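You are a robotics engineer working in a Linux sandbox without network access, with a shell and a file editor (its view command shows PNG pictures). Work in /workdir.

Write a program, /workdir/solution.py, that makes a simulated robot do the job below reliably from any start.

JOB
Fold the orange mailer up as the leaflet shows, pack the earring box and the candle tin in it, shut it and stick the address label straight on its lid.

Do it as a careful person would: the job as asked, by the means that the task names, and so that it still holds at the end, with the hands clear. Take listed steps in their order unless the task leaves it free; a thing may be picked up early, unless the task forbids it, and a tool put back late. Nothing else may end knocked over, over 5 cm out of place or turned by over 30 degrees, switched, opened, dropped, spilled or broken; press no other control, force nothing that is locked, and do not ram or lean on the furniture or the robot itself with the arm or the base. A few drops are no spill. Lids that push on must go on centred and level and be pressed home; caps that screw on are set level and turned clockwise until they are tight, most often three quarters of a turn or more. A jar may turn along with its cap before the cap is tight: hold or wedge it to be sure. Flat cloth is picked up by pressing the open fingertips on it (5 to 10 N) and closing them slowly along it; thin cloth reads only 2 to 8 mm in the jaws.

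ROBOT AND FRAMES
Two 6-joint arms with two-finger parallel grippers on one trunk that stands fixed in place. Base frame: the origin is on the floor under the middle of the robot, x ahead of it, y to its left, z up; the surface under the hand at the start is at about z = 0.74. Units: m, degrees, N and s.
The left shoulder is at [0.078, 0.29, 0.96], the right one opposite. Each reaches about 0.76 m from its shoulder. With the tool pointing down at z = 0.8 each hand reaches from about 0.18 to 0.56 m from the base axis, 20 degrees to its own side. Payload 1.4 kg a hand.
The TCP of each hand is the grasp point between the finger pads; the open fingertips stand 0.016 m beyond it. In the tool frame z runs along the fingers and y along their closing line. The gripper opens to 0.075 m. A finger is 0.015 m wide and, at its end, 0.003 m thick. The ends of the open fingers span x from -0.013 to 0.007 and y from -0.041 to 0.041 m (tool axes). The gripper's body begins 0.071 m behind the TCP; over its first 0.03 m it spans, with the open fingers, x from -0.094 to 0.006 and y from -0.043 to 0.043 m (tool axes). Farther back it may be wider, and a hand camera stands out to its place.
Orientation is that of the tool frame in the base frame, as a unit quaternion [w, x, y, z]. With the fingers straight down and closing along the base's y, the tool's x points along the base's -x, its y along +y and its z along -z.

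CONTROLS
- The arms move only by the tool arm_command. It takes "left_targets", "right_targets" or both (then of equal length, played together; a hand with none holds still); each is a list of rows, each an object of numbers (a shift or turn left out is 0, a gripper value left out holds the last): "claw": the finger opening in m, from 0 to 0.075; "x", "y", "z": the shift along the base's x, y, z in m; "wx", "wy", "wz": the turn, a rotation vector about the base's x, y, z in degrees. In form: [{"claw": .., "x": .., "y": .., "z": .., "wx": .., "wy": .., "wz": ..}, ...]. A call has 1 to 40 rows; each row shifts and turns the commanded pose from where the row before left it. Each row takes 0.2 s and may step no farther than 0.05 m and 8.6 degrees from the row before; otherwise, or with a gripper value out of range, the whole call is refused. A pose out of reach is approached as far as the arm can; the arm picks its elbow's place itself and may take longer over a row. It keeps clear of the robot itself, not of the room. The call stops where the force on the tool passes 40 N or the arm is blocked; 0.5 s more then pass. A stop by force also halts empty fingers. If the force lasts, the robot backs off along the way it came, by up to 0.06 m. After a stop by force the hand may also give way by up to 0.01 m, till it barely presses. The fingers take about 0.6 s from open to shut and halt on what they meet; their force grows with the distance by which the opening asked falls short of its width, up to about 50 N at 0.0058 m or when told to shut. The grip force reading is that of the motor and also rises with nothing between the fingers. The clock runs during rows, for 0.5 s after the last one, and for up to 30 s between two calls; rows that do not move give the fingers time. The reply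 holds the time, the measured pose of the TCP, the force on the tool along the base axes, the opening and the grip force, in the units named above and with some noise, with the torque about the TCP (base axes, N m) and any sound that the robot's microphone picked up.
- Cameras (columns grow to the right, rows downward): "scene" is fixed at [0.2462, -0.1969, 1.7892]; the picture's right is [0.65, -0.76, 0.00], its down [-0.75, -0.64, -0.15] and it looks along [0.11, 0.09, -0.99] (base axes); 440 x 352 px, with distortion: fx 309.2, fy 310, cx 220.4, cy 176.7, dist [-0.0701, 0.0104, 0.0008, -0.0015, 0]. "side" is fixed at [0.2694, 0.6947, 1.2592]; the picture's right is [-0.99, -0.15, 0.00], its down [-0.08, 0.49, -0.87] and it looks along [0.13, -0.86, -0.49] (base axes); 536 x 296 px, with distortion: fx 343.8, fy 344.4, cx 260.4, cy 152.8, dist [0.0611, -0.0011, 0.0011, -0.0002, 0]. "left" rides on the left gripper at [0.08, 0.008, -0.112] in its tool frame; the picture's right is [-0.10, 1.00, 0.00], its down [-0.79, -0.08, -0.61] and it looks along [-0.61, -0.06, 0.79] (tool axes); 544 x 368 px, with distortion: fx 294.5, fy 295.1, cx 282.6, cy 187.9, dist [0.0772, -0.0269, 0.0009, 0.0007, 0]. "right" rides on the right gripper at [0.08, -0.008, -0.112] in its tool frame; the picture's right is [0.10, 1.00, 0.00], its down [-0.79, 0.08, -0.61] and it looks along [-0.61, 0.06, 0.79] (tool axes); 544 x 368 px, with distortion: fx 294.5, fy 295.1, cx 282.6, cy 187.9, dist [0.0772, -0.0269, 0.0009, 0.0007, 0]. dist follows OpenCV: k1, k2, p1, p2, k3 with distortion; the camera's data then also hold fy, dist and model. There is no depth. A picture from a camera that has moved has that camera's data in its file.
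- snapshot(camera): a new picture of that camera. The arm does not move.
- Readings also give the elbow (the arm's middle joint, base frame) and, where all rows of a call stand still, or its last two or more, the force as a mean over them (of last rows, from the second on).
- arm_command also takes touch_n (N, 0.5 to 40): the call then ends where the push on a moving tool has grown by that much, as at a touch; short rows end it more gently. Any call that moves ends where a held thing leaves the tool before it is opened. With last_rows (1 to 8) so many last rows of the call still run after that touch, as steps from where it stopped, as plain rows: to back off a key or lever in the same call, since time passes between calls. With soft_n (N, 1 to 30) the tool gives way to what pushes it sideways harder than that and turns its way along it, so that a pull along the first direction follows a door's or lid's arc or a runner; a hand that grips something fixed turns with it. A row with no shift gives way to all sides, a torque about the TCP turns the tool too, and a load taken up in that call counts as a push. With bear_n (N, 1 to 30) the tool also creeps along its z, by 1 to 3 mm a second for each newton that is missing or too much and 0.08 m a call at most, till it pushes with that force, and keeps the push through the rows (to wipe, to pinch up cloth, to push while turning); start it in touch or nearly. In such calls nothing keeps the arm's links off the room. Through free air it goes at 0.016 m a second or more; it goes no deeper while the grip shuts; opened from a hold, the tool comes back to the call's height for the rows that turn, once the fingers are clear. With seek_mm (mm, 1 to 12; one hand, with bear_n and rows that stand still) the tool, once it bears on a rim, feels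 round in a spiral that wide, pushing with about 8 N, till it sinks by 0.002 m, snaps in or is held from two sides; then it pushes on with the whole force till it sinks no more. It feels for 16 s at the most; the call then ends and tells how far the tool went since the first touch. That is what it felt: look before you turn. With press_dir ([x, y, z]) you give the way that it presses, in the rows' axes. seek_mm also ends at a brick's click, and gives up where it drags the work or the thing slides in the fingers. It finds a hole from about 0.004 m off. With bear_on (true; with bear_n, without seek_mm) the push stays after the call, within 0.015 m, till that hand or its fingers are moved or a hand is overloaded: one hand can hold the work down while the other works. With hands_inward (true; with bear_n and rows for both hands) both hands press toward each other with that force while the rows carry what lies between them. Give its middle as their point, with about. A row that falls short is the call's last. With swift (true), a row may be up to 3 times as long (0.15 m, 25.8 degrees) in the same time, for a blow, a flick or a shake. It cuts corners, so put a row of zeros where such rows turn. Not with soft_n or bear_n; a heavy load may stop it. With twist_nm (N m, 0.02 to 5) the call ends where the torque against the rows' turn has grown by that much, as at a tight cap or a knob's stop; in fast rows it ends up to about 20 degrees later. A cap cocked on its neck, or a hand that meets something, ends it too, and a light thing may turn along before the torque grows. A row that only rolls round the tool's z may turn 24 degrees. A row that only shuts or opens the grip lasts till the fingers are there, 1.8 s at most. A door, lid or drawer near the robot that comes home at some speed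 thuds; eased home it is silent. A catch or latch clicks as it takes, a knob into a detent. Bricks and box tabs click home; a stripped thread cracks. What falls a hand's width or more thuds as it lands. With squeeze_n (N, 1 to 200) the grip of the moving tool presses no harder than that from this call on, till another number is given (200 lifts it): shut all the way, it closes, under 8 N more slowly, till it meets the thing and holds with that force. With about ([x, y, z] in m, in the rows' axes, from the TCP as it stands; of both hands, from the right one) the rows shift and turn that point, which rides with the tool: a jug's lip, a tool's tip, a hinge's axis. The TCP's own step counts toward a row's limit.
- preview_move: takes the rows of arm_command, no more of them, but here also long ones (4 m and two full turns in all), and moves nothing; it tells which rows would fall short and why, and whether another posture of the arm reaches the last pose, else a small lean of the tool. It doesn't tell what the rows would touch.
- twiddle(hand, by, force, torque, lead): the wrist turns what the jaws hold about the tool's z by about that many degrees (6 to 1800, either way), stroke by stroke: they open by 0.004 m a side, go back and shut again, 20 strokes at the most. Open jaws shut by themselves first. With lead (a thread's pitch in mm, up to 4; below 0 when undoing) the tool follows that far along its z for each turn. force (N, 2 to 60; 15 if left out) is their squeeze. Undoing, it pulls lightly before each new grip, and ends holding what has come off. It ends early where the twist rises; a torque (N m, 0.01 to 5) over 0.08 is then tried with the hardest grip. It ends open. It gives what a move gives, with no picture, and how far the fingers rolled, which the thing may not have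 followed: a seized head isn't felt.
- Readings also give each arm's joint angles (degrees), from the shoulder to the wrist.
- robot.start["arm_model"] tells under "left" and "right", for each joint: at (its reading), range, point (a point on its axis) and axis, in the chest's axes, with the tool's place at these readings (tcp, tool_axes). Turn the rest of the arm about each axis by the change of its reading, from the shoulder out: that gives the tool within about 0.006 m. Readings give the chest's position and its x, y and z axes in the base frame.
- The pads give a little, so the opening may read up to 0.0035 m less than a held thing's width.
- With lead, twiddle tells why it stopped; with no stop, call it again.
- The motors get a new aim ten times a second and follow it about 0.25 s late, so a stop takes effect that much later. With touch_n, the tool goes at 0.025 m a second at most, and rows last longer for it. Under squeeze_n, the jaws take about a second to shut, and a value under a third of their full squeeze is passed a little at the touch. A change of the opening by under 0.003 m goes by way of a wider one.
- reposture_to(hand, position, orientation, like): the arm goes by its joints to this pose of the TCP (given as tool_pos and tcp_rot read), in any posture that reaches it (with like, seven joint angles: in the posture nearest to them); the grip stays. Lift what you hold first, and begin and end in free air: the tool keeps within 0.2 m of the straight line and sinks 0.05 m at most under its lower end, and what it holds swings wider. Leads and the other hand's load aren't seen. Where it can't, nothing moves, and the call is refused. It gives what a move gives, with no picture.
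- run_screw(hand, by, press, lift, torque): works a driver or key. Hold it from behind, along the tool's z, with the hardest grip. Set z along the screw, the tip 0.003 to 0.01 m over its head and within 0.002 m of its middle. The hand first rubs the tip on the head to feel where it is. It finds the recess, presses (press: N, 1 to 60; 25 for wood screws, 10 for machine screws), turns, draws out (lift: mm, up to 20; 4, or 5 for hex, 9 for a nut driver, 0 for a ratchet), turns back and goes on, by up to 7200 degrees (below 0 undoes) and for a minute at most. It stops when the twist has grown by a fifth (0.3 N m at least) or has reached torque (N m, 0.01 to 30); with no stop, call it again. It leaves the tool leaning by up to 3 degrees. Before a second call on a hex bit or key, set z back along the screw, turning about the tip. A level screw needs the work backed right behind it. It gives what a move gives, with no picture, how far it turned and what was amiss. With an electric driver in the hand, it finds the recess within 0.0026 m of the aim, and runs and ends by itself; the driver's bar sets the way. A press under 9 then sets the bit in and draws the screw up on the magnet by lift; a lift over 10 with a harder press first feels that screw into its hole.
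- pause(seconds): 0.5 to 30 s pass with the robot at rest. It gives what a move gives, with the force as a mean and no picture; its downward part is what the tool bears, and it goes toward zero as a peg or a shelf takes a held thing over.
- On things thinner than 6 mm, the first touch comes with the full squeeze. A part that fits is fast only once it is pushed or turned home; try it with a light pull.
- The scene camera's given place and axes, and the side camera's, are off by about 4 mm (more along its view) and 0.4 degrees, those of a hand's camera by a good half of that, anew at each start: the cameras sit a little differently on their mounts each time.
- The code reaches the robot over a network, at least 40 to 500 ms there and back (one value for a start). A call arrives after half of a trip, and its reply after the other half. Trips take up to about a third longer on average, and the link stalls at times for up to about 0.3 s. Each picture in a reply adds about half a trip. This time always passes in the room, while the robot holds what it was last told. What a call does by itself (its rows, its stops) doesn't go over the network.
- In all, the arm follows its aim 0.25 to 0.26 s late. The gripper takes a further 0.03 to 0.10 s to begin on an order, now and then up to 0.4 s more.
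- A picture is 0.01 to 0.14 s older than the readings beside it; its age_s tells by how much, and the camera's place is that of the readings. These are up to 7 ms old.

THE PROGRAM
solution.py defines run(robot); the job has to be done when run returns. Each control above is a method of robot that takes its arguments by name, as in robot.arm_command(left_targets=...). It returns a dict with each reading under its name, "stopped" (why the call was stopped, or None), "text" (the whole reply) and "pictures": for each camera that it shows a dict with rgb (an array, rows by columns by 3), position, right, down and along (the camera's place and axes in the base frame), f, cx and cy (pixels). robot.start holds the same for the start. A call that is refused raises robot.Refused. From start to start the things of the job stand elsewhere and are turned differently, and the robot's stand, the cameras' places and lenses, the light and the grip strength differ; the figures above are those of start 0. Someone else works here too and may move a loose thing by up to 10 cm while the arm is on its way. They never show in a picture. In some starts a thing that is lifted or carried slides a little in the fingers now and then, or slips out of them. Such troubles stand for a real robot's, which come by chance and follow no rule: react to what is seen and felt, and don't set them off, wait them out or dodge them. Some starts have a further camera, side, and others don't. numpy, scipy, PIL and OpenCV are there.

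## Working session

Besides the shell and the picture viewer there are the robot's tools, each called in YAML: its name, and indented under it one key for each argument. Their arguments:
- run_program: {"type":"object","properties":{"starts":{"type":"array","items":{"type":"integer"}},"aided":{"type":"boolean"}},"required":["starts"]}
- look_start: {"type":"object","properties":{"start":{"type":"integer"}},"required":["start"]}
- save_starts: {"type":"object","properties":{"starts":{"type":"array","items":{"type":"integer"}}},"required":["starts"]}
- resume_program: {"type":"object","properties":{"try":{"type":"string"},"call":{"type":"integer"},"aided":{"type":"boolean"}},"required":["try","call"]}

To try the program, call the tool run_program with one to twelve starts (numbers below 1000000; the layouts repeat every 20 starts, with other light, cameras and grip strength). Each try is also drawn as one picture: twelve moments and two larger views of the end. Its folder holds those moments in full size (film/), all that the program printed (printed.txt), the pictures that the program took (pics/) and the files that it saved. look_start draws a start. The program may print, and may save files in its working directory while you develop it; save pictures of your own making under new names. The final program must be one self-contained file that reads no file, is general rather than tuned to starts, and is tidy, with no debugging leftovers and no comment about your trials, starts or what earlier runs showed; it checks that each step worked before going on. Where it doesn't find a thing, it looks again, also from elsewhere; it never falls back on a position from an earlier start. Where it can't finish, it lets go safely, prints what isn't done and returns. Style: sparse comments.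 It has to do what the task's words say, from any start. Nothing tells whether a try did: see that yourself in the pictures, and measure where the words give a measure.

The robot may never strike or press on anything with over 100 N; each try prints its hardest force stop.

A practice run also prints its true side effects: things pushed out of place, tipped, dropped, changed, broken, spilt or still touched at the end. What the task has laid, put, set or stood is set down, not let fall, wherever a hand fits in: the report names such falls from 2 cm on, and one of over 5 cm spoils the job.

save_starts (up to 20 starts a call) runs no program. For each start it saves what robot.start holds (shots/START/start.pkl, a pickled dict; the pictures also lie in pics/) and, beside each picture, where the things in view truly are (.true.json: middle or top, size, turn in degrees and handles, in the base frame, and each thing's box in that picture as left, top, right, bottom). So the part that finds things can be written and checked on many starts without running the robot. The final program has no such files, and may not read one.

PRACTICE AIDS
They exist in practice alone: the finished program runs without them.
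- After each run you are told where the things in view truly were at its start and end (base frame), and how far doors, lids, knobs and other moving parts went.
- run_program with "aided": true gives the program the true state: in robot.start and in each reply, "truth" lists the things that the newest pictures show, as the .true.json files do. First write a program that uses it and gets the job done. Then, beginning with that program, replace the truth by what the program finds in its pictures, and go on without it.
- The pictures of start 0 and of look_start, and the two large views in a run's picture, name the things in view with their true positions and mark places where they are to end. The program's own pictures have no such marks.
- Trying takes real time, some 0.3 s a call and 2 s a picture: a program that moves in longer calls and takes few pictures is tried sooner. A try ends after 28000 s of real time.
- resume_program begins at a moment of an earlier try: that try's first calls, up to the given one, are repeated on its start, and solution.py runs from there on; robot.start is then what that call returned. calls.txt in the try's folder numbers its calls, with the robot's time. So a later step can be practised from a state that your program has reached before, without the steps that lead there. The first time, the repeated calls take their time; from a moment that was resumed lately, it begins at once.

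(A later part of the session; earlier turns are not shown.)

```bash
cd /workdir && cat src/plan.py
```

```text
from hands import *

# ---------------------------------------------------------------- making room for a step

AMPLE, ENOUGH = 30, 14
POSES = np.array(list(product(range(300, 541, 20), range(-220, 221, 20), range(-40, 41, 10))), float)
DETOURS = np.array(list(product(range(-120, 121, 15), range(-120, 121, 15), [0])), float)
PINS = [(x, y, 3) for x, y in [(0, 235), (0, 150), (0, 60)] + symmetric([(60, -85), (170, 0), (85, 0), (60, 80), (85, 165)])]
WALL_TOP = Way((77.5, -8, 60), tilt(0, 10, 40), 2)
WORKPLACE = np.array([(400, 0, 150), (400, 110, 110), (400, -110, 110), (520, 70, 75), (520, -70, 75)])
SLIM = np.r_[np.tile([0, 4, 8, 8, 8, 8, 8, 14, 14, 14, 14], 2), [9] * 12, [3] * 8, 16, 4, 4, 2, [-3] * 8]


class Planner(Hands):
    """Rehearses a step without moving, finds where the mailer has to stand for it, and takes it there."""

    def rehearse(self, s, *stages, state=None):
        """The moments of these stages in the mailer's frame (waypoints, edges, panels), and the state they leave."""
        kept = self.state, self.s, self.grips
        self.state, self.s, self.grips, moments = posed(state or self.state, (0, 0, 0)), s, {}, []
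        for stage in stages:
            self.tape, ways = [{'card': shape(self.state)}], {}
            stage()
            for entry in self.tape:
                if 'card' in entry:
                    panels = stack(panel_boxes(entry['card']))
                    moments.append(({}, rim_of(entry['card'])[0][::5], panels))
                else:
                    ways = {**ways, **entry}
                    moments.append((ways, None, panels))
        outcome, self.tape = posed(self.state, pose_of(kept[0])), None
        self.state, self.s, self.grips = kept
        return moments, outcome

    def margins(self, moment, R, t):
        """How far the moment stays from each limit with the mailer in this place."""
        ways, rim, panels = moment
        if not ways:
            points = rim @ R.T + t
            yield min(self.room.gaps(points).min(), points[:, 0].min() - 140, t[0] - self.room.front - 20)
        postures = []
        for hand, way in ways.items():
            arm = self.arms[hand]
            q, room = arm.inverse(R @ way.p + t, R @ way.R, False)
            yield 2 * room
            pushed = q + arm.give(q, R @ way.force) if way.force.any() else q
            if pushed is not q:
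                yield 2 * min((pushed - LIMITS[:, 0]).min(), (LIMITS[:, 1] - pushed).min())
            if way.force[2] < -2:
                yield 2 * ((R @ way.tip + t)[0] - self.room.front)
            centres, radii = arm.body(q, way.claw)
            links = centres[-LINKS:], radii[-LINKS:]
            yield min(self.room.gaps(centres, radii).min(), gap((centres, radii), TRUNK_BOXES), (links[0][:, 2] - links[1]).min()) + 6
            yield gap(((links[0] - t) @ R, links[1]), panels) + 16
            yield folded(pushed, arm.sg)
            # the robot guards itself by its commanded postures
            postures.append([spheres(joints, arm.sg, way.claw) for joints in (q, pushed)[:1 + (pushed is not q)]])
            yield min(gap(body, TRUNK_BOXES) for body in postures[-1]) - 4
        for pair in product(*postures) if len(ways) == 2 else ():
            yield apart(*[(centres, radii - SLIM) for centres, radii in pair]) + 5

    def leeway(self, moments, pose, floor=-np.inf):
        """The least margin of all moments; the search ends once it is down to the floor."""
        R, t, least = *place(pose), AMPLE
        for k, moment in enumerate(moments):
            for margin in self.margins(moment, R, t):
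                least = min(least, margin)
                if least <= floor:
                    moments.insert(0, moments.pop(k))
                    return least
        return least

    def best_pose(self, moments, yaw):
        here, poses = pose_of(self.state), POSES + [0, 0, yaw]
        costs = (0.015 * norm(poses[:, :2] - here[:2]) + 0.03 * np.abs(wrap(poses[:, 2] - here[2]))
                 + 0.05 * norm(POSES[:, :2] - (400, 20)) + 0.12 * np.abs(POSES[:, 2]))
        best = -60, here
        for k in np.argsort(costs):
            if AMPLE - costs[k] > best[0]:
                score = self.leeway(moments, poses[k], best[0] + costs[k]) - costs[k]
                best = (score, poses[k]) if score > best[0] + 1e-6 else best
        return best

    def arrange(self, stages, plans):
        """Picks one of the plans (side, usual yaw) and clears the way for the stages."""
        tapes = [self.rehearse(s, *stages)[0] for s, _ in plans]
        choice, target = None, None
        for stroke in range(7):
            here = pose_of(self.state)
            now = [self.leeway(moments, here) for moments in tapes]
            if max(now) >= ENOUGH or stroke == 6 or max(now) > 2 and self.state['lid'] > 40:
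                break
            if choice is None:
                found = [self.best_pose(moments, yaw) for moments, (_, yaw) in zip(tapes, plans)]
                choice = np.argmax([score for score, _ in found])
                target = found[choice][1]
            nearly = stroke and max(now) > 3 and offset(self.state, posed(self.state, target)) < 16
            if nearly or max(now) >= 0.7 * self.leeway(tapes[choice], target) - 1 - stroke:
                break
            path = self.glide(target)
            self.make_room([(tapes[choice], target)] + [(self.rehearse(1, self.expect)[0], pose) for pose in path])
            if not self.shove(path):
                break
        if max(now) < -4:
            raise Trouble('the mailer cannot be brought within reach')
        self.make_room([(tapes[np.argmax(now)], here)])
        self.s = plans[np.argmax(now)][0]

    def glide(self, target):
        """A smooth chain of poses to the target that keeps the mailer off the things around it."""
        here, rim = pose_of(self.state), rim_of(shape(posed(self.state, (0, 0, 0))))[0][::7]
        change = np.r_[target[:2] - here[:2], wrap(target[2] - here[2])]
        count = int(max(norm(change[:2]) / 25, abs(change[2]) / 8)) + 1
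        costs, paths = np.zeros(1), here[None, None]
        for k in range(1, count + 1):
            poses = here + change * k / count + (DETOURS if k < count else np.zeros((1, 3)))
            points = rim @ rz(poses[0, 2]).T + poses[:, None] * [1, 1, 0]
            gaps = np.min([self.room.gaps(points.reshape(-1, 3)).reshape(len(poses), -1).min(1),
                           points[..., 0].min(1) - 130, poses[:, 0] - self.room.front - 30], 0)
            total = costs[:, None] + norm(paths[:, -1, None, :2] - poses[:, :2]) ** 2 + 30 * np.maximum(25 - gaps, 0) ** 2
            costs, paths = total.min(0), np.concatenate([paths[total.argmin(0)], poses[:, None]], 1)
        return paths[0]

    # ------------------------------------------------ moving the mailer

    def front_ways(self, end, pitch):
        """The hold on the front wall near one of its ends, and the open hand over it, clear of side wall and tuck flap."""
        z, slant = 32 if self.packed else 19, np.tan(np.radians(pitch))
        hold = Way((end * min(44, 64 - (66 - z) * slant), -52, z), tilt(90 * end, pitch), 0, speed=60)
        overhung = self.state['flap'] > 30
        return hold, hold.but(tip=(hold.tip[0] + 25 * end * slant, -52, 80), R=rx(14 * overhung) @ hold.R, claw=46 - 12 * overhung)

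    def take_front(self, end=-1, pitch=24):
        """The other hand pinches the front wall. Returns its waypoint."""
        (hold, over), hand = self.front_ways(end, pitch), self.roles()[1]
        slope = np.tan(np.radians(90 - self.state['front'])) * (self.state['front'] < 80)
        self.go(other=over.by(y=-36 * slope))
        self.confirm()
        self.do(other=[over.but(tip=hold.tip + (0, -33 * slope, 14), speed=80), over.but(tip=hold.tip + (0, -30 * slope, 0))], settle=True)
        self.grips[hand] = pose_of(self.state)
        if self.state['flap'] > 30:
            self.do(other=[hold.but(claw=28)], hold=1)
        self.do(other=[hold], hold=3)
        self.pinched(hand, 'front wall')
        self.expect(front=89)
        return hold, over

    def leave_front(self, hold, over):
        self.do(other=[hold, hold.by(y=-5, claw=over.claw - 8)], hold=2)
        self.do(other=[over.but(tip=hold.tip + (0, -6, 14), claw=over.claw - 8), over.by(y=-8, z=5, claw=over.claw - 8, speed=120)])
        self.grips = {}
        self.expect(front=88 if max(self.state['top+'], self.state['top-']) > 60 else 68)

    def take_flat(self, right, left):
        """Both hands press a closed fingertip on the blank or on the side walls."""
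        self.go(right.by(z=50), left.by(z=50))
        self.confirm()
        self.do([right.by(z=12)], [left.by(z=12)])
        self.confirm()
        self.do(*[[pin.but(speed=30), pin.but(force=(0, 0, -5), speed=40)] for pin in (right, left)])

    def handles(self, pose):
        """The ways to get hold of the mailer: side, merit and the stage that does it."""
        if self.state['lid'] > 15 and self.locked:
            tops = [WALL_TOP.but(R=lean(az, 32, y)) for az in (-40, 0, 40) for y in (-30, -5)]
            return [(1, 0, partial(self.take_flat, right, left.mirrored())) for right in tops for left in tops]
        if not self.state['on_back']:
            return [(s, 0, partial(self.take_front, end, pitch)) for s in (1, -1) for end in (-1, 1) for pitch in (8, 24, 36)]

        def pin(hand, spot):
            reach = (place(pose)[0] @ spot + place(pose)[1] - SHOULDER * [1, SIDE[hand], 1])[:2]
            return Way(spot, tilt(heading(reach) - 90 - pose[2], np.clip(0.17 * (norm(reach) - 360), 10, 40)), 2)

        pins = [spot for spot in PINS if self.state['back'] < 12 or spot[1] > 140]
        return [(1, min(norm(np.subtract(a, b)), 260) / 20, partial(self.take_flat, pin('right', a), pin('left', b)))
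                for a in pins for b in pins if norm(np.subtract(a, b)) > (160 if len(pins) > 5 else 100)]

    def shove(self, path):
        """Moves the mailer as far along the path as one hold allows. Returns whether there was a hold."""
        best = 1, -np.inf, None
        for s, merit, take in self.handles(path[len(path) // 2]):
            moments = self.rehearse(s, take)[0]
            holding = [m for m in moments if m[0]][-1:]
            least, count = self.leeway([m for m in moments if m[0]], path[0], 2), 1
            floor = min(least - 1, 16) if len(holding[0][0]) > 1 else 2
            while least > 2 and count < len(path) and (margin := self.leeway(holding, path[count], 2)) > floor:
                least, count = min(least, margin), count + 1
            if (count, merit + least) > best[:2] and count > 1:
                best = count, merit + least, (s, take, holding[0][0])
        if not best[2]:
            return False
        self.s, take, ways = best[2]
        if len(ways) < 2:
            self.park(self.roles()[0])
        hold, path = take(), path[:best[0]]
        paths = {hand: [way.moved(*place(pose)).but(speed=70) for pose in path] for hand, way in ways.items()}
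        for hand, row in paths.items():
            for a, b in zip(row, row[1:]):
                b.force = ways[hand].force - 0.5 * ways[hand].force[2] * (b.tip - a.tip) / max(norm(b.tip - a.tip), 5)
        self.play_ways({hand: row[1:] for hand, row in paths.items()})
        self.state = posed(self.state, path[-1])
        if hold:
            self.grips = {self.roles()[1]: path[-1]}
            self.leave_front(*hold)
        else:
            self.play_ways({hand: [row[-1].but(speed=40), row[-1].by(z=50, speed=150)] for hand, row in paths.items()})
        self.inspect()
        return True

    # ------------------------------------------------ moving the goods

    def swept(self, uses):
        """Places (x, y, radius) that the card and the hands pass low over the table."""
        places = []
        for moments, pose in uses:
            R, t = place(pose)
            for ways, rim, _ in moments:
                bodies = [self.arms[h].body(self.arms[h].inverse(R @ w.p + t, R @ w.R, False)[0], w.claw) for h, w in ways.items()]
                for centres, radii in bodies or [(rim @ R.T + t, np.zeros(len(rim)))]:
                    places.append(np.c_[centres[:, :2], radii][centres[:, 2] - radii < 35])
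        return np.vstack(places)

    def make_room(self, uses):
        """Sets aside those goods that lie where the mailer or the hands will pass."""
        places = np.vstack([self.swept(uses), WORKPLACE[:len(WORKPLACE) * (self.state['back'] < 5)]])
        for name in GOODS:
            if name in self.things and (norm(places[:, :2] - self.things[name][:2]) - places[:, 2]).min() < 48:
                self.set_aside(name, places)

    def ease(self, hand, way, name):
        """The margin of a grip on one of the goods and of the approach to it."""
        arm, clear, least = self.arms[hand], self.clearance(name), AMPLE
        for w in (way, way.by(z=38), way.back(80)):
            q, room = arm.inverse(w.p, w.R, False)
            least = min(least, 2 * room, clear(arm.body(q, w.claw)) + 6 if room > 1 else -99)
        return least

    def grips_on(self, name, pitches, lengthwise=False):
        """The grips on one of the goods, the easiest first: margin, hand, waypoint and the width between the fingers."""
        x, y, yaw = self.things[name]
        across = [(yaw - 90, 40), (yaw + 90, 40)] + [(yaw, 56), (yaw + 180, 56)] * lengthwise
        options = []
        for hand, pitch, (az, width) in product(HANDS, pitches, product(range(-180, 180, 15), [47]) if name == TIN else across):
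            way = Way((x, y, 5), tilt(az, pitch), min(width + 25, 75))
            twist = abs(wrap(az + 90 - heading(way.tip - SHOULDER * [1, SIDE[hand], 1])))
            effort = 0.04 * twist + 0.1 * abs(pitch - 20) + 6 * (hand == 'right') + 4 * (width > 50)
            options.append((self.ease(hand, way, name) - effort, hand, way, width))
        return sorted(options, key=lambda option: -option[0])

    def pick(self, name, hand, way, width):
        """Takes hold of one of the goods, after a last look from just above it."""
        arm, known = self.arms[hand], self.things[name]
        self.fly({hand: way.back(80)})
        self.wait(0.5)
        found = find(self.view(hand), name, norm(GRID[..., :2] - known[:2]) < 25)
        spin = wrap(2 * (found[0][2] - known[2])) / 2 if found and name == BOX else 0
        if found and found[1] > 0.8 and norm(found[0][:2] - known[:2]) < 20 and abs(spin) < 15:
            way = way.but(tip=(*found[0][:2], way.tip[2]), R=rz(spin) @ way.R)
        elif norm(self.missed[:2] - known[:2]) > 9:
            # where a new search has found it again, the search is trusted
            self.missed = known
            raise Moved(f'the {name} is not where it was')
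        self.play_ways({hand: [way.back(28, speed=120)]}, settle=True)
        self.play_ways({hand: [way.back(8, speed=50), way.but(speed=20)]}, firm=True)
        self.play_ways({hand: [way.but(claw=0)]}, hold=5, squeeze_n=20, firm=True)
        if abs(arm.opening + 1 - width) > 5:
            raise Trouble(f'the {name} is not between the fingers')
        arm.load = dict(ahead=8, radius=30, width=arm.opening)
        del self.things[name]
        self.play_ways({hand: [way.by(z=38, claw=0, speed=100)]})

    def put(self, name, hand, way):
        """Sets down what the hand carries at this waypoint."""
        arm = self.arms[hand]
        self.play_ways({hand: [way.by(z=20, claw=0, speed=120)]}, settle=True)
        if arm.dropped():
            raise Trouble(f'the {name} has slipped out')
        self.play_ways({hand: [way.but(claw=0, force=(0, 0, -2), speed=30)]}, firm=True)
        way, arm.load = way.but(claw=arm.opening + 9), None
        self.play_ways({hand: [way]}, hold=3)
        self.play_ways({hand: [way.by(z=25, speed=80), way.back(40, speed=120).by(z=55)]}, squeeze_n=200)

    def spot_for(self, name, hand, way, width, places):
        """A waypoint at which the hand can leave one of the goods clear of these places and easy to take again."""
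        taken = np.vstack([places, WORKPLACE, self.swept([(self.rehearse(1, self.expect)[0], pose_of(self.state))])]
                          + [(*self.things[n][:2], 45) for n in GOODS if n != name and n in self.things])
        cells = GRID[::6, ::6][cv2.erode(self.room.bare.astype(np.uint8), disc(15))[::6, ::6] > 0]
        cells = cells[(cells[:, 0] > self.room.front + 45) & (norm(cells[:, :2] - SHOULDER[:2] * [1, SIDE[hand]]) < 620)]
        gaps = (norm(cells[:, None, :2] - taken[:, :2]) - taken[:, 2]).min(1)
        for cell in cells[np.argsort(norm(cells - [430, 400, 0]) - 6 * np.minimum(gaps, 85) + 1e4 * (gaps < 52))[:(gaps >= 52).sum()]]:
            az = heading(cell - SHOULDER * [1, SIDE[hand], 1]) - 90
            lengthwise = 45 * (width > 50)
            there = way.but(tip=cell + [0, 0, 5], R=rz(az + lengthwise - heading(way.R[:, 1]) + 180) @ way.R)
            if min(self.ease(hand, w, name) for w in (there, there.but(R=tilt(az - lengthwise, 25)))) > 12:
                return there, np.r_[cell[:2], az - lengthwise + 90]
        return None

    def set_aside(self, name, places):
        for _ in range(4):
            try:
                for margin, hand, way, width in self.grips_on(name, (10, 22, 34, 46), True)[:8]:
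                    if margin > -15 and (spot := self.spot_for(name, hand, way, width, places)):
                        break
                else:
                    return
                self.pick(name, hand, way, width)
                self.fly({hand: spot[0].by(z=38, claw=0)}, 12)
                self.put(name, hand, spot[0])
                self.things[name] = spot[1]
                return
            except Trouble as trouble:
                self.recover(trouble)
                self.seek(name)
        raise Trouble(f'the {name} could not be set aside')
```

```bash
cd /workdir && cat src/task.py
```

```text
from plan import *

# ---------------------------------------------------------------- the job

SIDEWAYS, FACING = ((1, 0), (-1, 180)), -90
LABEL_X = 12
ASIDE = Way((215, -5, 52), tilt(0, 0, 40), 2, 1)


def flat(dip, camera, skew):
    """Jaws in a plane that dips toward +y, the camera to the left (+1) or right, the fingers skewed within the plane."""
    x = np.array([-camera, 0, 0.0])
    return rx(-dip) @ rz(skew) @ np.c_[x, np.cross(EYE[1], x), EYE[1]]


class Job(Planner):

    # ------------------------------------------------ back and front walls

    def press_down(self, pin, force):
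        self.do(other=[pin.but(speed=30), pin.but(force=force, speed=60)])

    def lift_base(self):
        """Tips the base up about the back crease while the other hand holds the back wall down."""
        def arc(angle, radius, roll, claw, along=0, across=0, speed=150):
            y, z = polar(radius, angle)
            force = polar(along, -angle) + polar(across * min(1, angle / 15), 90 - angle)
            return Way((30, 51.5 - y, z), tilt(-90, 0, roll), claw, -1, (0, *force), speed)

        pin, edge = Way((-20, 98, 3), tilt(-90, 0, -48), 2), arc(0, 172, 6, 72)
        under = arc(2, 178, 33, 62)
        lying = self.state['back'] < 5
        self.go(edge.by(z=50) if lying else under.by(z=70), pin.by(z=45))
        self.confirm()
        self.do([edge.by(z=9) if lying else under.by(z=20)], [pin.by(z=10)], settle=True)
        self.confirm()
        self.press_down(pin, (0, -4, -27))
        if lying:
            # the fingertip carries the edge up by friction, far enough to leave a gap under it
            self.do([edge.but(speed=30), edge.but(force=(0, 0, -3), speed=30), edge.by(y=13, force=(0, 0, -3), speed=40),
                     edge.by(y=13, force=(0, 4, -3), speed=60)])
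            self.do([arc(0.5, 159, 6, 72, 5, 2.5, 40)] + [arc(a, 159, 6 - a / 6, 72, 12, 2.5, 60) for a in (2, 5, 10, 15, 20, 28, 36)])
            self.do([arc(33, 159, 3, 72), arc(28, 188, 6, 72), arc(11, 188, 33, 62)])
        self.do([under.but(speed=100), arc(4, 138, 33, 62, 4, 2, 60)])
        self.do([arc(a, 139, 33, 48, np.interp(a, (15, 60), (3, 0)), 2.7, 100) for a in range(15, 110, 13)],
                [pin.but(force=(0, -2, -18))])
        self.expect(back=106)
        self.do([arc(a, 139, 33, 48) for a in (90, 75, 60, 44)] + [arc(44, 139, 33, 48).back(65)])
        self.do(other=[pin.but(speed=100), pin.by(y=40, z=55)])
        self.expect(back=50)

    def crease_back(self):
        """Bends the back crease as far as it goes and keeps it there, so that it stays nearly square."""
        def arc(angle, push=0, speed=150):
            y, z = polar(135, angle)
            return Way((20, 51.5 - y, z + 5), tilt(-90, 0, 40), 2, 0, (0, *polar(push, 90 - angle)), speed)

        pin, start = Way((0, 245, 3), tilt(-90, 0, -25), 2), self.state['back']
        self.go(arc(start - 16).back(70), pin.by(z=45))
        self.confirm()
        self.do([arc(start - 16)], [pin.by(z=10)])
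        self.confirm()
        self.press_down(pin, (0, 0, -15))
        self.do([arc(a, 2) for a in np.linspace(start, 142, 6)] + [arc(150, 2.5, 80)])
        self.wait(30)
        self.do([arc(a, 0, 200) for a in np.linspace(140, 64, 6)] + [arc(64).back(70)])
        self.do(other=[pin.but(speed=100), pin.by(y=15, z=60)])
        self.expect(back=82)

    def fold_front(self):
        """Pinches the raised front wall and rolls it over while laying the base back on the table."""
        def grip(tip, bend, claw=0, depth=16, force=(0, 0), speed=70):
            R, t = fold({'front': bend}, *tipped(tip))['front']
            return Way(R @ (32, -51.5 - depth, 1.5) + t, R @ rz(-18) @ tilt(-90, 0, 90), claw, 0, (0, *force), speed)

        start = self.state['back'] * self.state['on_back'], self.state['front']
        self.go(grip(*start, 40, 85))
        self.confirm()
        self.do([grip(*start, 40, speed=80)], settle=True)
        self.do([grip(*start)], hold=3)
        self.pinched(self.roles()[0], 'front wall')
        self.expect(on_back=False, back=66, front=60)
        self.do([grip(a, b, force=polar(3.6 * (a < 60), -90 - a) + polar(4 * (20 < a < 60), -a))
                 for a, b in ((70, 2), (55, 7), (35, 33), (15, 73)) if a < start[0]] + [grip(0, 106, force=(0, -6.6))])
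        self.wait(5)
        self.do([grip(0, 70, force=(0, -1), speed=100)])
        self.do([grip(0, 70, 50)], hold=3)
        self.do([grip(0, 70, 50, 95, speed=120)])

    # ------------------------------------------------ ears and side walls

    def hold_front(self, pitch=24):
        hold, over = self.take_front(-1, pitch)
        self.do(other=[hold.but(force=(0, 0, -14))])
        self.confirm(self.roles()[0])
        return hold, over

    def fold_ears(self):
        """Pushes one side's two ears well past square, so that they spring back to it."""
        def back(e, push=0):
            x, y = polar(35, -e) + polar(7, 90 - e)
            R = lean(*[np.interp(e, (-15, 45, 90, 125, 155), v)
                       for v in ((0, -20, -40, -55, -60), (42, 42, 35, 30, 25), (0, -15, -20, -25, -30))])
            return Way((80 + x, 51.5 + y, 14), R, 2, 0, (*polar(push, -90 - e), 0), 80)

        def front(e, push=0):
            x, y = polar(35, e) + polar(7, e - 90)
            return Way((80 + x, -51.5 + y, 14), lean(-60, 30, np.interp(e, (0, 90, 155), (-15, -5, 0))), 2, 0,
                       (*polar(push, 90 + e), 0), 80)

        hold, sweep = self.hold_front(), (10, 45, 70, 90, 110, 125, 140, 155)
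        self.go(back(-15).but(tip=(152, 80, 34)))
        self.do([back(-15).but(tip=(135, 74, 16), speed=100), back(-15)], settle=True)
        self.do([back(e, 3.2) for e in sweep])
        self.wait(3)
        self.do([back(120), back(80), back(55), back(55).but(tip=(140, 0, 37), speed=150)]
                + [front(-15).but(tip=tip, speed=150) for tip in ((155, -75, 37), (125, -75, 16))] + [front(-15)])
        self.do([front(e, 3.2) for e in sweep])
        self.wait(3)
        self.do([front(120), front(80), front(55), front(55).but(tip=(145, -15, 37), speed=150), front(55).but(tip=(160, -15, 70), speed=150)])
        self.expect(back_ear_=88, front_ear_=90, back=min(self.state['back'], 66))
        self.leave_front(*hold)

    def inner_way(self, wall, curl, force, claw, pitch=50, roll=15, y=34, speed=60):
        """A fingertip pushing on the side flap's inner wall."""
        R, t = fold({'outer+': wall, 'top+': curl / 2, 'inner+': curl / 2})['inner+']
        return Way(R @ (188, y, -1.5) + t + (0, 0, 2), tilt(0, pitch, roll), claw, 1, force * R[:, 2], speed)

    def bend_side(self, hold):
        """Raises the front of the mailer to get a finger under the side flap, and gives the flap a first bend."""
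        def chord(angle, length, along, across):
            (x, z), (fx, fz) = polar(length, angle), polar(-along, angle) + polar(across, angle + 90)
            return Way((83.2 + x, -30, z - 10), tilt(0, 0, 24), 2, 1, (fx, 0, fz), 50)

        edge, push = Way((216, -30, 5), tilt(0, 0, 24), 2, 1, speed=60), self.inner_way
        self.go(edge.by(z=28))
        self.do([edge.by(z=9), edge], [hold.but(speed=100), hold.by(z=27)])
        self.do([edge.by(x=-12, z=-1, force=(-3, 0, 0), speed=50)])
        self.do([chord(10, 120, 4, 1), chord(14, 119, 4.5, 1.5)], [hold, hold.but(force=(0, 0, -14))])
        self.do([chord(25, 118, 4, 2), chord(38, 117, 3, 2.4), push(50, 20, 2.5, 2, 15, 22, -20), push(70, 20, 2.5, 2, 30, 15, -5)])
        self.do([push(50, 10, 0, 2, 15, 22, -5, 150), push(25, 0, 0, 2, 0, 30, -5, 150), ASIDE])
        self.expect(outer_=38, top_=3, inner_=3)

    def right_back(self):
        """Pushes the back wall upright, or else its ear would prop the side wall's top."""
        lid = ASIDE.but(finger=0)
        self.do([lid.but(tip=tip) for tip in ((205, 90, 82), (160, 125, 92))]
                + [lid.but(tip=tip, speed=100) for tip in ((108, 118, 92), (108, 75, 102))]
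                + [lid.but(tip=(108, 56, 102), force=(0, -1, 0), speed=60)])
        self.wait(2)
        self.do([lid.but(tip=(108, 80, 102), speed=60), lid.but(tip=(165, 85, 97)), lid.but(tip=(215, 70, 72)), ASIDE])
        self.expect(back=81)

    def roll_side(self):
        """Rolls a side flap over the ears and presses its tab into the slot."""
        def prop(wall, force, pitch, roll, speed=60):
            x, z = polar(42, wall) + polar(2, wall - 90)
            fx, fz = polar(force, wall + 90)
            return Way((83.2 + x, 34, z), tilt(0, pitch, roll), 66, -1, (fx, 0, fz), speed)

        def astride(x, z, roll, claw, force=0, speed=50):
            return Way((x, 37, z), tilt(0, 52, roll), claw, 0, (0, 0, -force), speed)

        hold, push = self.hold_front(), self.inner_way
        before = self.state
        if self.angle('outer_') < 15 and self.angle('top_') + self.angle('inner_') < 50:
            self.bend_side(hold[0])
        else:
            self.go(ASIDE)
        if self.state['back'] < 86:
            self.right_back()
        self.look(self.roles()[0], before=before, loose=('outer_', 'top_', 'inner_'))
        if self.angle('outer_') < 15:
            raise Trouble('the side flap has not come up')
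        if self.angle('top_') + self.angle('inner_') > 50:
            self.do([prop(35, 0, 30, 48, 150).by(x=50), prop(35, 0, 30, 48), prop(60, 2, 36, 44), prop(90, 3.5, 45, 36)])
        else:
            self.do([push(25, 0, 0, 2, 35, 30, speed=150), push(50, 10, 1, 2, 42, 22, speed=100), push(70, 20, 2.5, 20),
                     push(80, 22, 3, 40), push(90, 26, 3.5, 56), push(90, 65, 4, 56), push(90, 95, 4, 56)])
        self.text = ''
        self.do([push(90, 115, 3, 56), astride(43, 32, 10, 50).but(finger=1, force=(0, 0, -3))])
        self.do([astride(62, 31, 6, 38, 1.5), astride(68, 30, 4, 27), astride(77, 27, 1, 15)])
        # the gripper's body presses the wall's top while the jaws bring the tab over its slot
        press = partial(astride, 79, 14, 0, speed=40)
        self.do([press(15, 4)], contact=HEEL)
        for claw, force in ((9, 3), (8.4, 1), (7.8, 0), (7, -2), (6.3, -3), (5.5, -4)):
            self.do([press(claw, force)], hold=2, contact=HEEL)
            self.do([press(claw, 22)], hold=2, contact=HEEL, firm=True)
            self.do([press(13, 22)], hold=2, contact=HEEL, firm=True)
            if self.clicked():
                break
        self.do([press(13).by(z=3), press(32).by(z=3)], hold=1, contact=HEEL)
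        self.do([Way((80, -20, 85), tilt(0, 35), 32, speed=120)])
        self.expect(outer_=90, top_=88, inner_=92, back=87)
        self.leave_front(*hold)
        self.clicked()

    def clicked(self):
        """Whether the side wall's tab has been heard to go home."""
        if self.tape is None and 'click' in self.text:
            self.locked.add(self.s)
        return self.tape is not None or self.s in self.locked

    def seat_side(self):
        """Presses a rolled wall's top, which drives its tab home."""
        top = Way((78, -8, 60), lean(-52, -3, -22), 2)
        self.park(self.roles()[1])
        self.go(top.by(z=40))
        self.confirm()
        self.do([top.by(z=10, speed=80)], settle=True)
        self.text = ''
        self.do([top.but(speed=25), top.but(force=(0, 0, -22), speed=40)], hold=2)
        self.do([top.by(z=2, speed=80), top.by(6, -10, 40)])
        self.clicked()
        self.expect(top_=90, inner_=90)

    # ------------------------------------------------ goods

    def lowering(self, x):
        """The left or right hand's way down into the mailer."""
        return Way((x, 1, 8), tilt(0, 27), 56)

    def reach_in(self):
        for x in (-30, 30):
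            self.do([self.lowering(x).by(y=-20, z=90), self.lowering(x)])

    def inside(self, pose):
        R, t = place(pose_of(self.state))
        local = (place(pose)[1] - t) @ R
        return local[0] if within(local, 130, 80) else None

    def pack(self, name):
        for _ in range(5):
            try:
                if self.grips_on(name, (25,))[0][0] < 2:
                    self.set_aside(name, np.zeros((0, 3)))
                hand = self.grips_on(name, (25,))[0][1]
                self.arrange([self.reach_in], [(-SIDE[hand], FACING)])
                grip = next(option[1:] for option in self.grips_on(name, (25,)) if option[1] == hand)
                down = self.lowering(-np.copysign(30, sum(self.packed.values()) - 1)).moved(*place(pose_of(self.state)))
                over = down.but(claw=0).by(*rz(self.state['yaw']) @ (0, -14, 80))
                self.pick(name, *grip)
                self.fly({hand: over}, 12)
                self.play_ways({hand: [down.by(z=60, claw=0, speed=100)]})
                self.put(name, hand, down)
                self.inspect()
                self.seek(name, [self.view(hand)])
            except Trouble as trouble:
                self.recover(trouble)
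                self.inspect()
                self.seek(name)
            x = self.inside(self.things[name])
            if x is not None:
                self.packed[name] = x
                del self.things[name]
                return
        raise Trouble(f'the {name} could not be packed')

    # ------------------------------------------------ lid

    def needed(self, way):
        """The force that a crease calls for, read from how far the fingertip lags behind this waypoint."""
        hand, push = self.roles()[0], norm(way.force)
        if self.tape is not None:
            return push
        arm, way = self.arms[hand], self.placed(hand, way)
        missing = (way.tip - arm.tip()) @ way.force / push / arm.softness(arm.aim, way.force / push)
        return push + 0.7 * (missing + 0.2 * (push + missing))

    def fold_flap(self):
        """One hand holds the lid upright through its flat wing, the other cranks the tuck flap over."""
        def crank(e, push=0):
            R = lean(*[np.interp(e, (-20, 45, 90, 125, 155), v)
                       for v in ((-70, -70, -70, -60, -60), (60, 55, 45, 45, 45), (5, 0, -5, -25, -38))])
            return Way((25, *(polar(43, 90 + e) + polar(5, e) + (53, 162))), R, 2, 0, (0, *polar(push, 180 + e)), 70)

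        (hand, holder), hold = self.roles(), Way((-42, 53, 120), tilt(90, -50), 0, speed=60)
        lid = hold.but(tip=(-42, 51.5 + 122 / np.tan(np.radians(self.state['back'] + self.state['lid'] / 2)), 120), claw=40)
        self.go(other=lid.back(105))
        self.confirm()
        self.do(other=[lid.back(30, speed=120), lid], settle=True)
        self.grips[holder] = pose_of(self.state)
        self.do(other=[lid.but(claw=0)], hold=3)
        self.pinched(holder, 'lid')
        self.do(other=[hold])
        self.expect(back=89, lid=0)
        self.confirm(hand)
        self.go(crank(-20).but(tip=(110, 85, 240)))
        self.do([crank(-16)], settle=True)
        push = 8.5
        for e in (0, 12, 30, 48, 66, 84, 102, 120, 136):
            way = crank(e, push)
            self.do([way], [hold.but(force=way.force * [0, -1, 0], speed=70)])
< truncated lines 294-349 >
...   self.do([corner.by(y=2, z=38, speed=100), corner.by(y=1, z=26, speed=80)], settle=True)
        self.do([corner.by(z=1, force=(0, 0, -2), speed=40), corner.by(y=-2, z=-3, force=(0, 0, -5), speed=40)])
        swing = ((0, 16, (-0.5, -7), 0), (12, 20, (0.5, -7.5), 0), (25, 23, (2, -6.5), 0), (40, 26, (2.3, -5), 10),
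                 (52, 26, (2.3, -4.2), 22), (60, 26, (2.3, -3.7), 30), (68, 26, (2, -3.2), 36))
        for way in [vee(a, reach, 26, force, roll) for a, reach, force, roll in swing if a >= min(start, 68)]:
            self.do([way])
            lag = (self.arms[hand].tip(-self.s) - self.placed(hand, way).tip) @ rz(self.state['yaw'])
            if self.tape is None and lag[1] + lag[2] > 36:
                raise Trouble('the lid does not follow the fingers')
        self.expect(lid=165 - self.state['back'], flap=100, **{'wing+': 90, 'wing-': 90})
        self.do([vee(70, 26, 50, (0, -4), 25)], hold=1)
        self.look(holder, before=dict(self.state, flap=70), loose=('lid',))
        if self.state['flap'] < 82:
            raise Trouble('the tuck flap has not gone in')
        self.do(other=[top.but(speed=60), top.by(x=-25, z=35)])
        self.grips = {}
        self.do([vee(80, 26, 56, (0, -5), 5), vee(88, 26, 56, (0, -6), -10), vee(91, 26, 56, (0, -10), -15)])
        self.wait(10)
        self.do([vee(88, 26, 56, roll=-15), vee(88, 26, 56, roll=-15).but(tip=(0, -25, 120))])
        self.expect(lid=178 - self.state['back'], flap=90)

    def square_up(self):
        """Squeezes front and back wall upright, so that the flap binds, and holds the lid down while its crease sets."""
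        press, push = Way((-22, -15, 60), tilt(-90, 35), 2), Way((42, -56, 44), tilt(20, 42), 2)
        self.go(push.by(y=-35, z=22), press.by(x=-15, z=50))
        self.confirm()
        self.do([push.by(y=-18, speed=80)], [press.by(z=24, speed=80)], settle=True)
        self.press_down(press, (0, 0, -16))
        self.do([push.but(speed=25)])
        self.do([push.by(y=2, force=(0, 6.5, 0), speed=30)], [press.by(y=-4, force=(0, -7.5, -16), speed=30)], hold=8)
        self.do([push.by(y=-6, speed=50), push.by(y=-35, z=22)], [press.by(y=-4, force=(0, -1, -14), speed=50)])
        self.wait(30)
        self.do(other=[press.by(y=-4, speed=60), press.by(y=-4, z=45, speed=100)])
        self.expect(front=89, back=90, lid=91, flap=88)

    def lid_gap(self):
        """How far the lid's front stands up over the walls, from the outline that a hand sees from low beside the mailer."""
        (R, t), gaps = place(pose_of(self.state)), []
        for hand in HANDS:
            if self.watch((300, 400), **{hand: (t + (0, 0, 60), R @ (SIDE[hand], 0, -0.3))}):
                view = self.view(hand)
                shut = dict(self.state, lid=181 - self.state['back'])
                axes, origin = place(pose_of(fit([view], shut, dict(x=8, y=8, yaw=4, front=3), (14, 9, 5, 3, 2))[0]))
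                columns = np.array([[(72 * SIDE[hand], y, z) for z in np.arange(56, 100, 0.25)] for y in (-40, 40)])
                card = [np.r_[0, np.flatnonzero(row > 0) / 4] for row in view.at(view.vote, view.project(columns @ axes.T + origin), 0)]
                # the label may lie across the card in this view
                front, rear = [heights[np.argmax(np.diff(heights, append=np.inf) > 18)] for heights in card]
                if rear > 3:
                    gaps.append(max(front - rear, rear - 16))
                if gaps and gaps[-1] < 2:
                    break
        return min(gaps, default=100 * np.sin(np.radians(178 - self.state['back'] - self.state['lid'])))

    # ------------------------------------------------ label

    def label_grips(self):
        """The tool's axes that can take the label off the printer, the flattest first."""
        arm, options = self.arms['right'], []
        for grip in product((40, 48, 56), (-1, 1), range(-32, 33, 8)):
            ways = [Way(tip, flat(*grip), 22).moved(*place(self.things[LABEL])) for tip in ((0, -24, 76), (0, -70, 110))]
            joints, rooms = zip(*[arm.inverse(w.p, w.R, False) for w in ways])
            bodies = [arm.body(q, 22) for q in joints]
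            margin = min(2 * min(rooms), *[min(gap(b, TRUNK_BOXES), self.room.gaps(b[0][22:], b[1][22:]).min()) + 6 for b in bodies])
            options.append((min(margin, 18) - 0.6 * abs(grip[0] - 48) - grip[1] - 0.2 * abs(grip[2]), grip))
        return [grip for _, grip in sorted(options, reverse=True)]

    def take_label(self, jaws):
        """Pinches the end that overhangs the printer's peel bar and draws the label off."""
        def there(*ways):
            return {'right': [way.moved(rz(pose[2]), middle) for way in ways]}

        self.watch((200, 270), right=(place(self.things[LABEL])[1] + (0, 0, LABEL_HEIGHT), (0.15, 0, -1)))
        self.seek(LABEL, [self.view('right')])
        pose, grip = self.things[LABEL], Way((0, -25, 1), flat(*jaws), 22, speed=40)
        middle = np.r_[pose[:2], LABEL_HEIGHT]
        self.fly({'right': there(grip.by(y=-42, z=34))['right'][0]})
        self.play_ways(there(grip.by(y=-26, z=3, speed=80)), settle=True)
        view = self.view('right')
        pose, drop = hug(view, view.rgb[..., 0] / 90, block(56, 76, LABEL_HEIGHT), np.r_[pose, 0])
        if drop < 0.4 or abs(pose[3]) > 7:
            raise Moved('the label is not in front of the fingers')
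        middle = np.r_[pose[:2], LABEL_HEIGHT]
        middle += pose[3] / 100 * (middle - view.p)
        self.play_ways(there(grip.by(y=-18), grip), settle=True)
        self.play_ways(there(grip.by(y=2, z=5, claw=13, speed=20)), hold=1)
        self.play_ways(there(grip.by(y=2.5, z=6, claw=0)), hold=4, squeeze_n=6, firm=True)
        self.play_ways(there(*[grip.by(0, y, z, claw=0, speed=speed) for y, z, speed in (
            (2, 6, 2), (-19, 9, 30), (-44, 25, 30), (-46, 60, 60))]), squeeze_n=200)
        view = self.view('right')
        left, drop = hug(view, view.rgb[..., 0] / 90, block(56, 76, LABEL_HEIGHT), pose)
        if drop > 0.6 and norm((left - pose)[:2]) < 8:
            raise Trouble('the label is still on the printer')

    def label_way(self, jaws, angle, radius=63, claw=0, speed=30):
        """The jaws on an arc about the place of the label's far end."""
        return Way((LABEL_X, *(polar(radius, 180 - angle) + (40, 60))), flat(*jaws), claw, speed=speed)

    def label_turn(self, jaws):
        """How far the label has turned in the jaws, as the left hand sees it over the lid; None if it is not there."""
        self.go(self.label_way(jaws, jaws[0]).by(x=-22, z=25))
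        axes = rz(self.state['yaw']) @ rx(-jaws[0])
        plane = axes, self.arms['right'].tip() + 25 * axes[:, 1]
        if not self.watch((220, 300), left=(plane[1], (-0.1, -0.3, -1))):
            return 0
        self.confirm('left')
        view = self.view('left')
        pose, drop = max((hug(view, -view.orange / 0.15, block(56, 76, 0), np.array([0, 0, spin]), plane) for spin in range(-32, 33, 16)), key=second)
        return pose[2] + wrap(heading(axes[:, 0]) - self.state['yaw']) if drop > 0.25 else None

    def lay_label(self, jaws):
        """Touches the label's far end to the lid and lays the rest down from there."""
        arc = partial(self.label_way, jaws)
        thumb, dip = Way((LABEL_X - 5, 27, 60), tilt(-100, 38), 2), jaws[0]
        self.go(arc(dip).by(z=30), thumb.by(-85, 0, 55))
        self.confirm()
        self.do([arc(dip).by(z=12, speed=60)], settle=True)
        self.confirm()
        self.arms['right'].load = None
        self.do([arc(dip - 2, speed=20)] + [arc(a, 62 + (a < 20)) for a in np.linspace(dip - 12, 6, 4)])
        self.do(other=[thumb.by(z=15, speed=80), thumb.but(speed=30), thumb.but(force=(0, 0, -6), speed=40)], hold=2)
        self.do([arc(6, claw=12)], hold=3)
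        # the lower finger rises as soon as it is out from under the label, or it would hook the front wall
        self.do([arc(6, claw=12, speed=speed).by(*shift) for shift, speed in (
            ((0, -15, 1), 20), ((0, -21, 8), 25), ((0, -40, 27), 50), ((40, -57, 55), 100))])
        dabs = [thumb.but(tip=(LABEL_X + x, y, 60)) for x, y in ((0, 0), (0, -28), (-18, -28), (18, -28), (18, 28), (-18, 28))]
        self.do(other=[thumb.by(z=10, speed=80)] + [way for dab in dabs for way in (
            dab.by(z=8, speed=100), dab.but(force=(0, 0, -6), speed=50), dab.by(z=8, speed=80))] + [thumb.by(-45, -15, 50)])

    def stick_label(self):
        jaws, arm, taken, released = self.label_grips()[0], self.arms['right'], False, False
        for _ in range(7):
            try:
                if not taken:
                    self.arrange([partial(self.lay_label, jaws)], [(1, FACING)])
                    self.take_label(jaws)
                    taken, released = True, False
                arm.load = dict(ahead=50, radius=40, width=0)
                spin = self.label_turn(jaws)
                if spin is None and released:
                    # not in the hand: it lies on a lid that has risen, or still on the printer
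                    taken, arm.load = False, None
                    self.keep_shut()
                else:
                    square = (*jaws[:2], jaws[2] - spin * (abs(spin) > 6)) if spin else jaws
                    self.go(self.label_way(square, jaws[0]).by(z=30))
                    self.lay_label(square)
            except Trouble as trouble:
                self.recover(trouble)
            self.inspect()
            released = (taken or released) and not arm.load
            if released and self.label_skew() is not None:
                return
        raise Trouble('the label could not be stuck on')

    def label_skew(self):
        """The label's turn on the lid; None if it is not seen there."""
        R, t = place(pose_of(self.state))
        expected = np.r_[(R @ (LABEL_X, 4, 0) + t)[:2], self.state['yaw']]
        pose, drop = max((hug(view, -view.orange / 0.15, block(56, 76, 60), expected) for view in map(self.view, HANDS)), key=second)
        return wrap(pose[2] - expected[2]) if drop > 0.45 else None

    # ------------------------------------------------ order of work

    def attempt(self, stage, plans, done, then=(), tries=4):
        """Carries out a stage until the pictures show that it has worked."""
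        while tries > 0:
            if self.state['on_back'] and plans is not SIDEWAYS:
                self.raise_front()
            before, moved = None, False
            try:
                self.arrange([stage, *then], plans)
                before = self.state
                stage()
            except Trouble as trouble:
                self.doubt = before
                self.recover(trouble)
                moved = isinstance(trouble, Moved)
                if before and not moved:
                    self.state = posed(self.rehearse(self.s, stage, state=before)[1], pose_of(self.state))
            self.inspect(before)
            if before and not moved and done():
                return
            tries -= 0.4 if moved else 1
        if not done():
            raise Trouble('the mailer has not taken the fold')

    def raise_back(self):
        self.attempt(self.lift_base, SIDEWAYS, lambda: self.state['back'] > 35, (self.crease_back, self.fold_front), 6)

    def set_back(self):
        self.attempt(self.crease_back, SIDEWAYS, lambda: self.state['back'] > 75)

    def raise_front(self):
        self.attempt(self.fold_front, SIDEWAYS, lambda: self.state['front'] > 42 and not self.state['on_back'])

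    def turn_ears(self, s):
        self.attempt(self.fold_ears, [(s, FACING)], lambda: min(self.angle('back_ear_'), self.angle('front_ear_')) > 62)

    def raise_side(self, s):
        self.attempt(self.roll_side, [(s, FACING)], lambda: s in self.locked or self.angle('outer_') > 80)

    def lock_side(self, s):
        for _ in range(3):
            self.attempt(self.seat_side, [(s, FACING)], lambda: True)
            if s in self.locked:
                return
            self.raise_side(s)
        raise Trouble('the side wall has not clicked home')

    def bend_flap(self):
        self.attempt(self.fold_flap, [(1, FACING), (-1, FACING)], lambda: self.state['flap'] > 62)

    def bend_wing(self, s):
        self.attempt(self.fold_wing, [(s, FACING)], lambda: self.angle('wing_') > 89)

    def close(self):
        def then():
            side, self.s = self.s, 1
            self.square_up()
            self.lay_label(self.label_grips()[0])
            self.s = side

        for failures in range(4):
            for s, name in ((1, 'wing+'), (-1, 'wing-')):
                if self.state['lid'] < 25 and (self.state[name] < 88 or failures and self.state[name] < 99):
                    self.bend_wing(s)
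            self.attempt(self.shut_lid, [(-1, FACING), (1, FACING)], lambda: True, [then])
            if self.state['back'] + self.state['lid'] > 160:
                return
        raise Trouble('the lid has not shut')

    def square(self):
        for allowed in (2.5, 4, 5, 6):
            self.attempt(self.square_up, [(1, FACING), (-1, FACING)], lambda: True)
            if self.lid_gap() < allowed:
                return
        raise Trouble('the lid does not stay shut')

    def keep_shut(self):
        if self.lid_gap() > 2.5:
            self.square()

    def check_label(self):
        self.inspect()
        skew = self.label_skew()
        if skew is None or abs(skew) > 8:
            raise Trouble('the label is not seen lying straight on the lid')

    def chores(self):
        sides = (('right', 1), ('left', -1))
        return [('finding the things', self.survey), ('raising the back wall', self.raise_back),
                ('creasing the back wall', self.set_back), ('the front wall', self.raise_front),
                *[(f'the {name} ears', partial(self.turn_ears, s)) for name, s in sides],
                *[(f'the {name} side wall', partial(self.raise_side, s)) for name, s in sides],
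                *[(f'locking the {name} side wall', partial(self.lock_side, s)) for name, s in sides],
                *[(f'packing the {name}', partial(self.pack, name)) for name in GOODS],
                ('the tuck flap', self.bend_flap), *[(f'the {name} lid wing', partial(self.bend_wing, s)) for name, s in sides],
                ('shutting the lid', self.close), ('pressing the lid home', self.square),
                ('the address label', self.stick_label), ('keeping the lid shut', self.keep_shut),
                ('checking the label', self.check_label), ('clearing the hands', partial(self.park, *HANDS))]


def run(robot):
    job = Job(robot)
    chores = job.chores()
    try:
        while chores:
            chores[0][1]()
            del chores[0]
        print('Done.')
    except Trouble as trouble:
        job.recover(trouble)
        print('Not done:', ', '.join(name for name, _ in chores))
        with suppress(Trouble):
            job.park(*HANDS)
```

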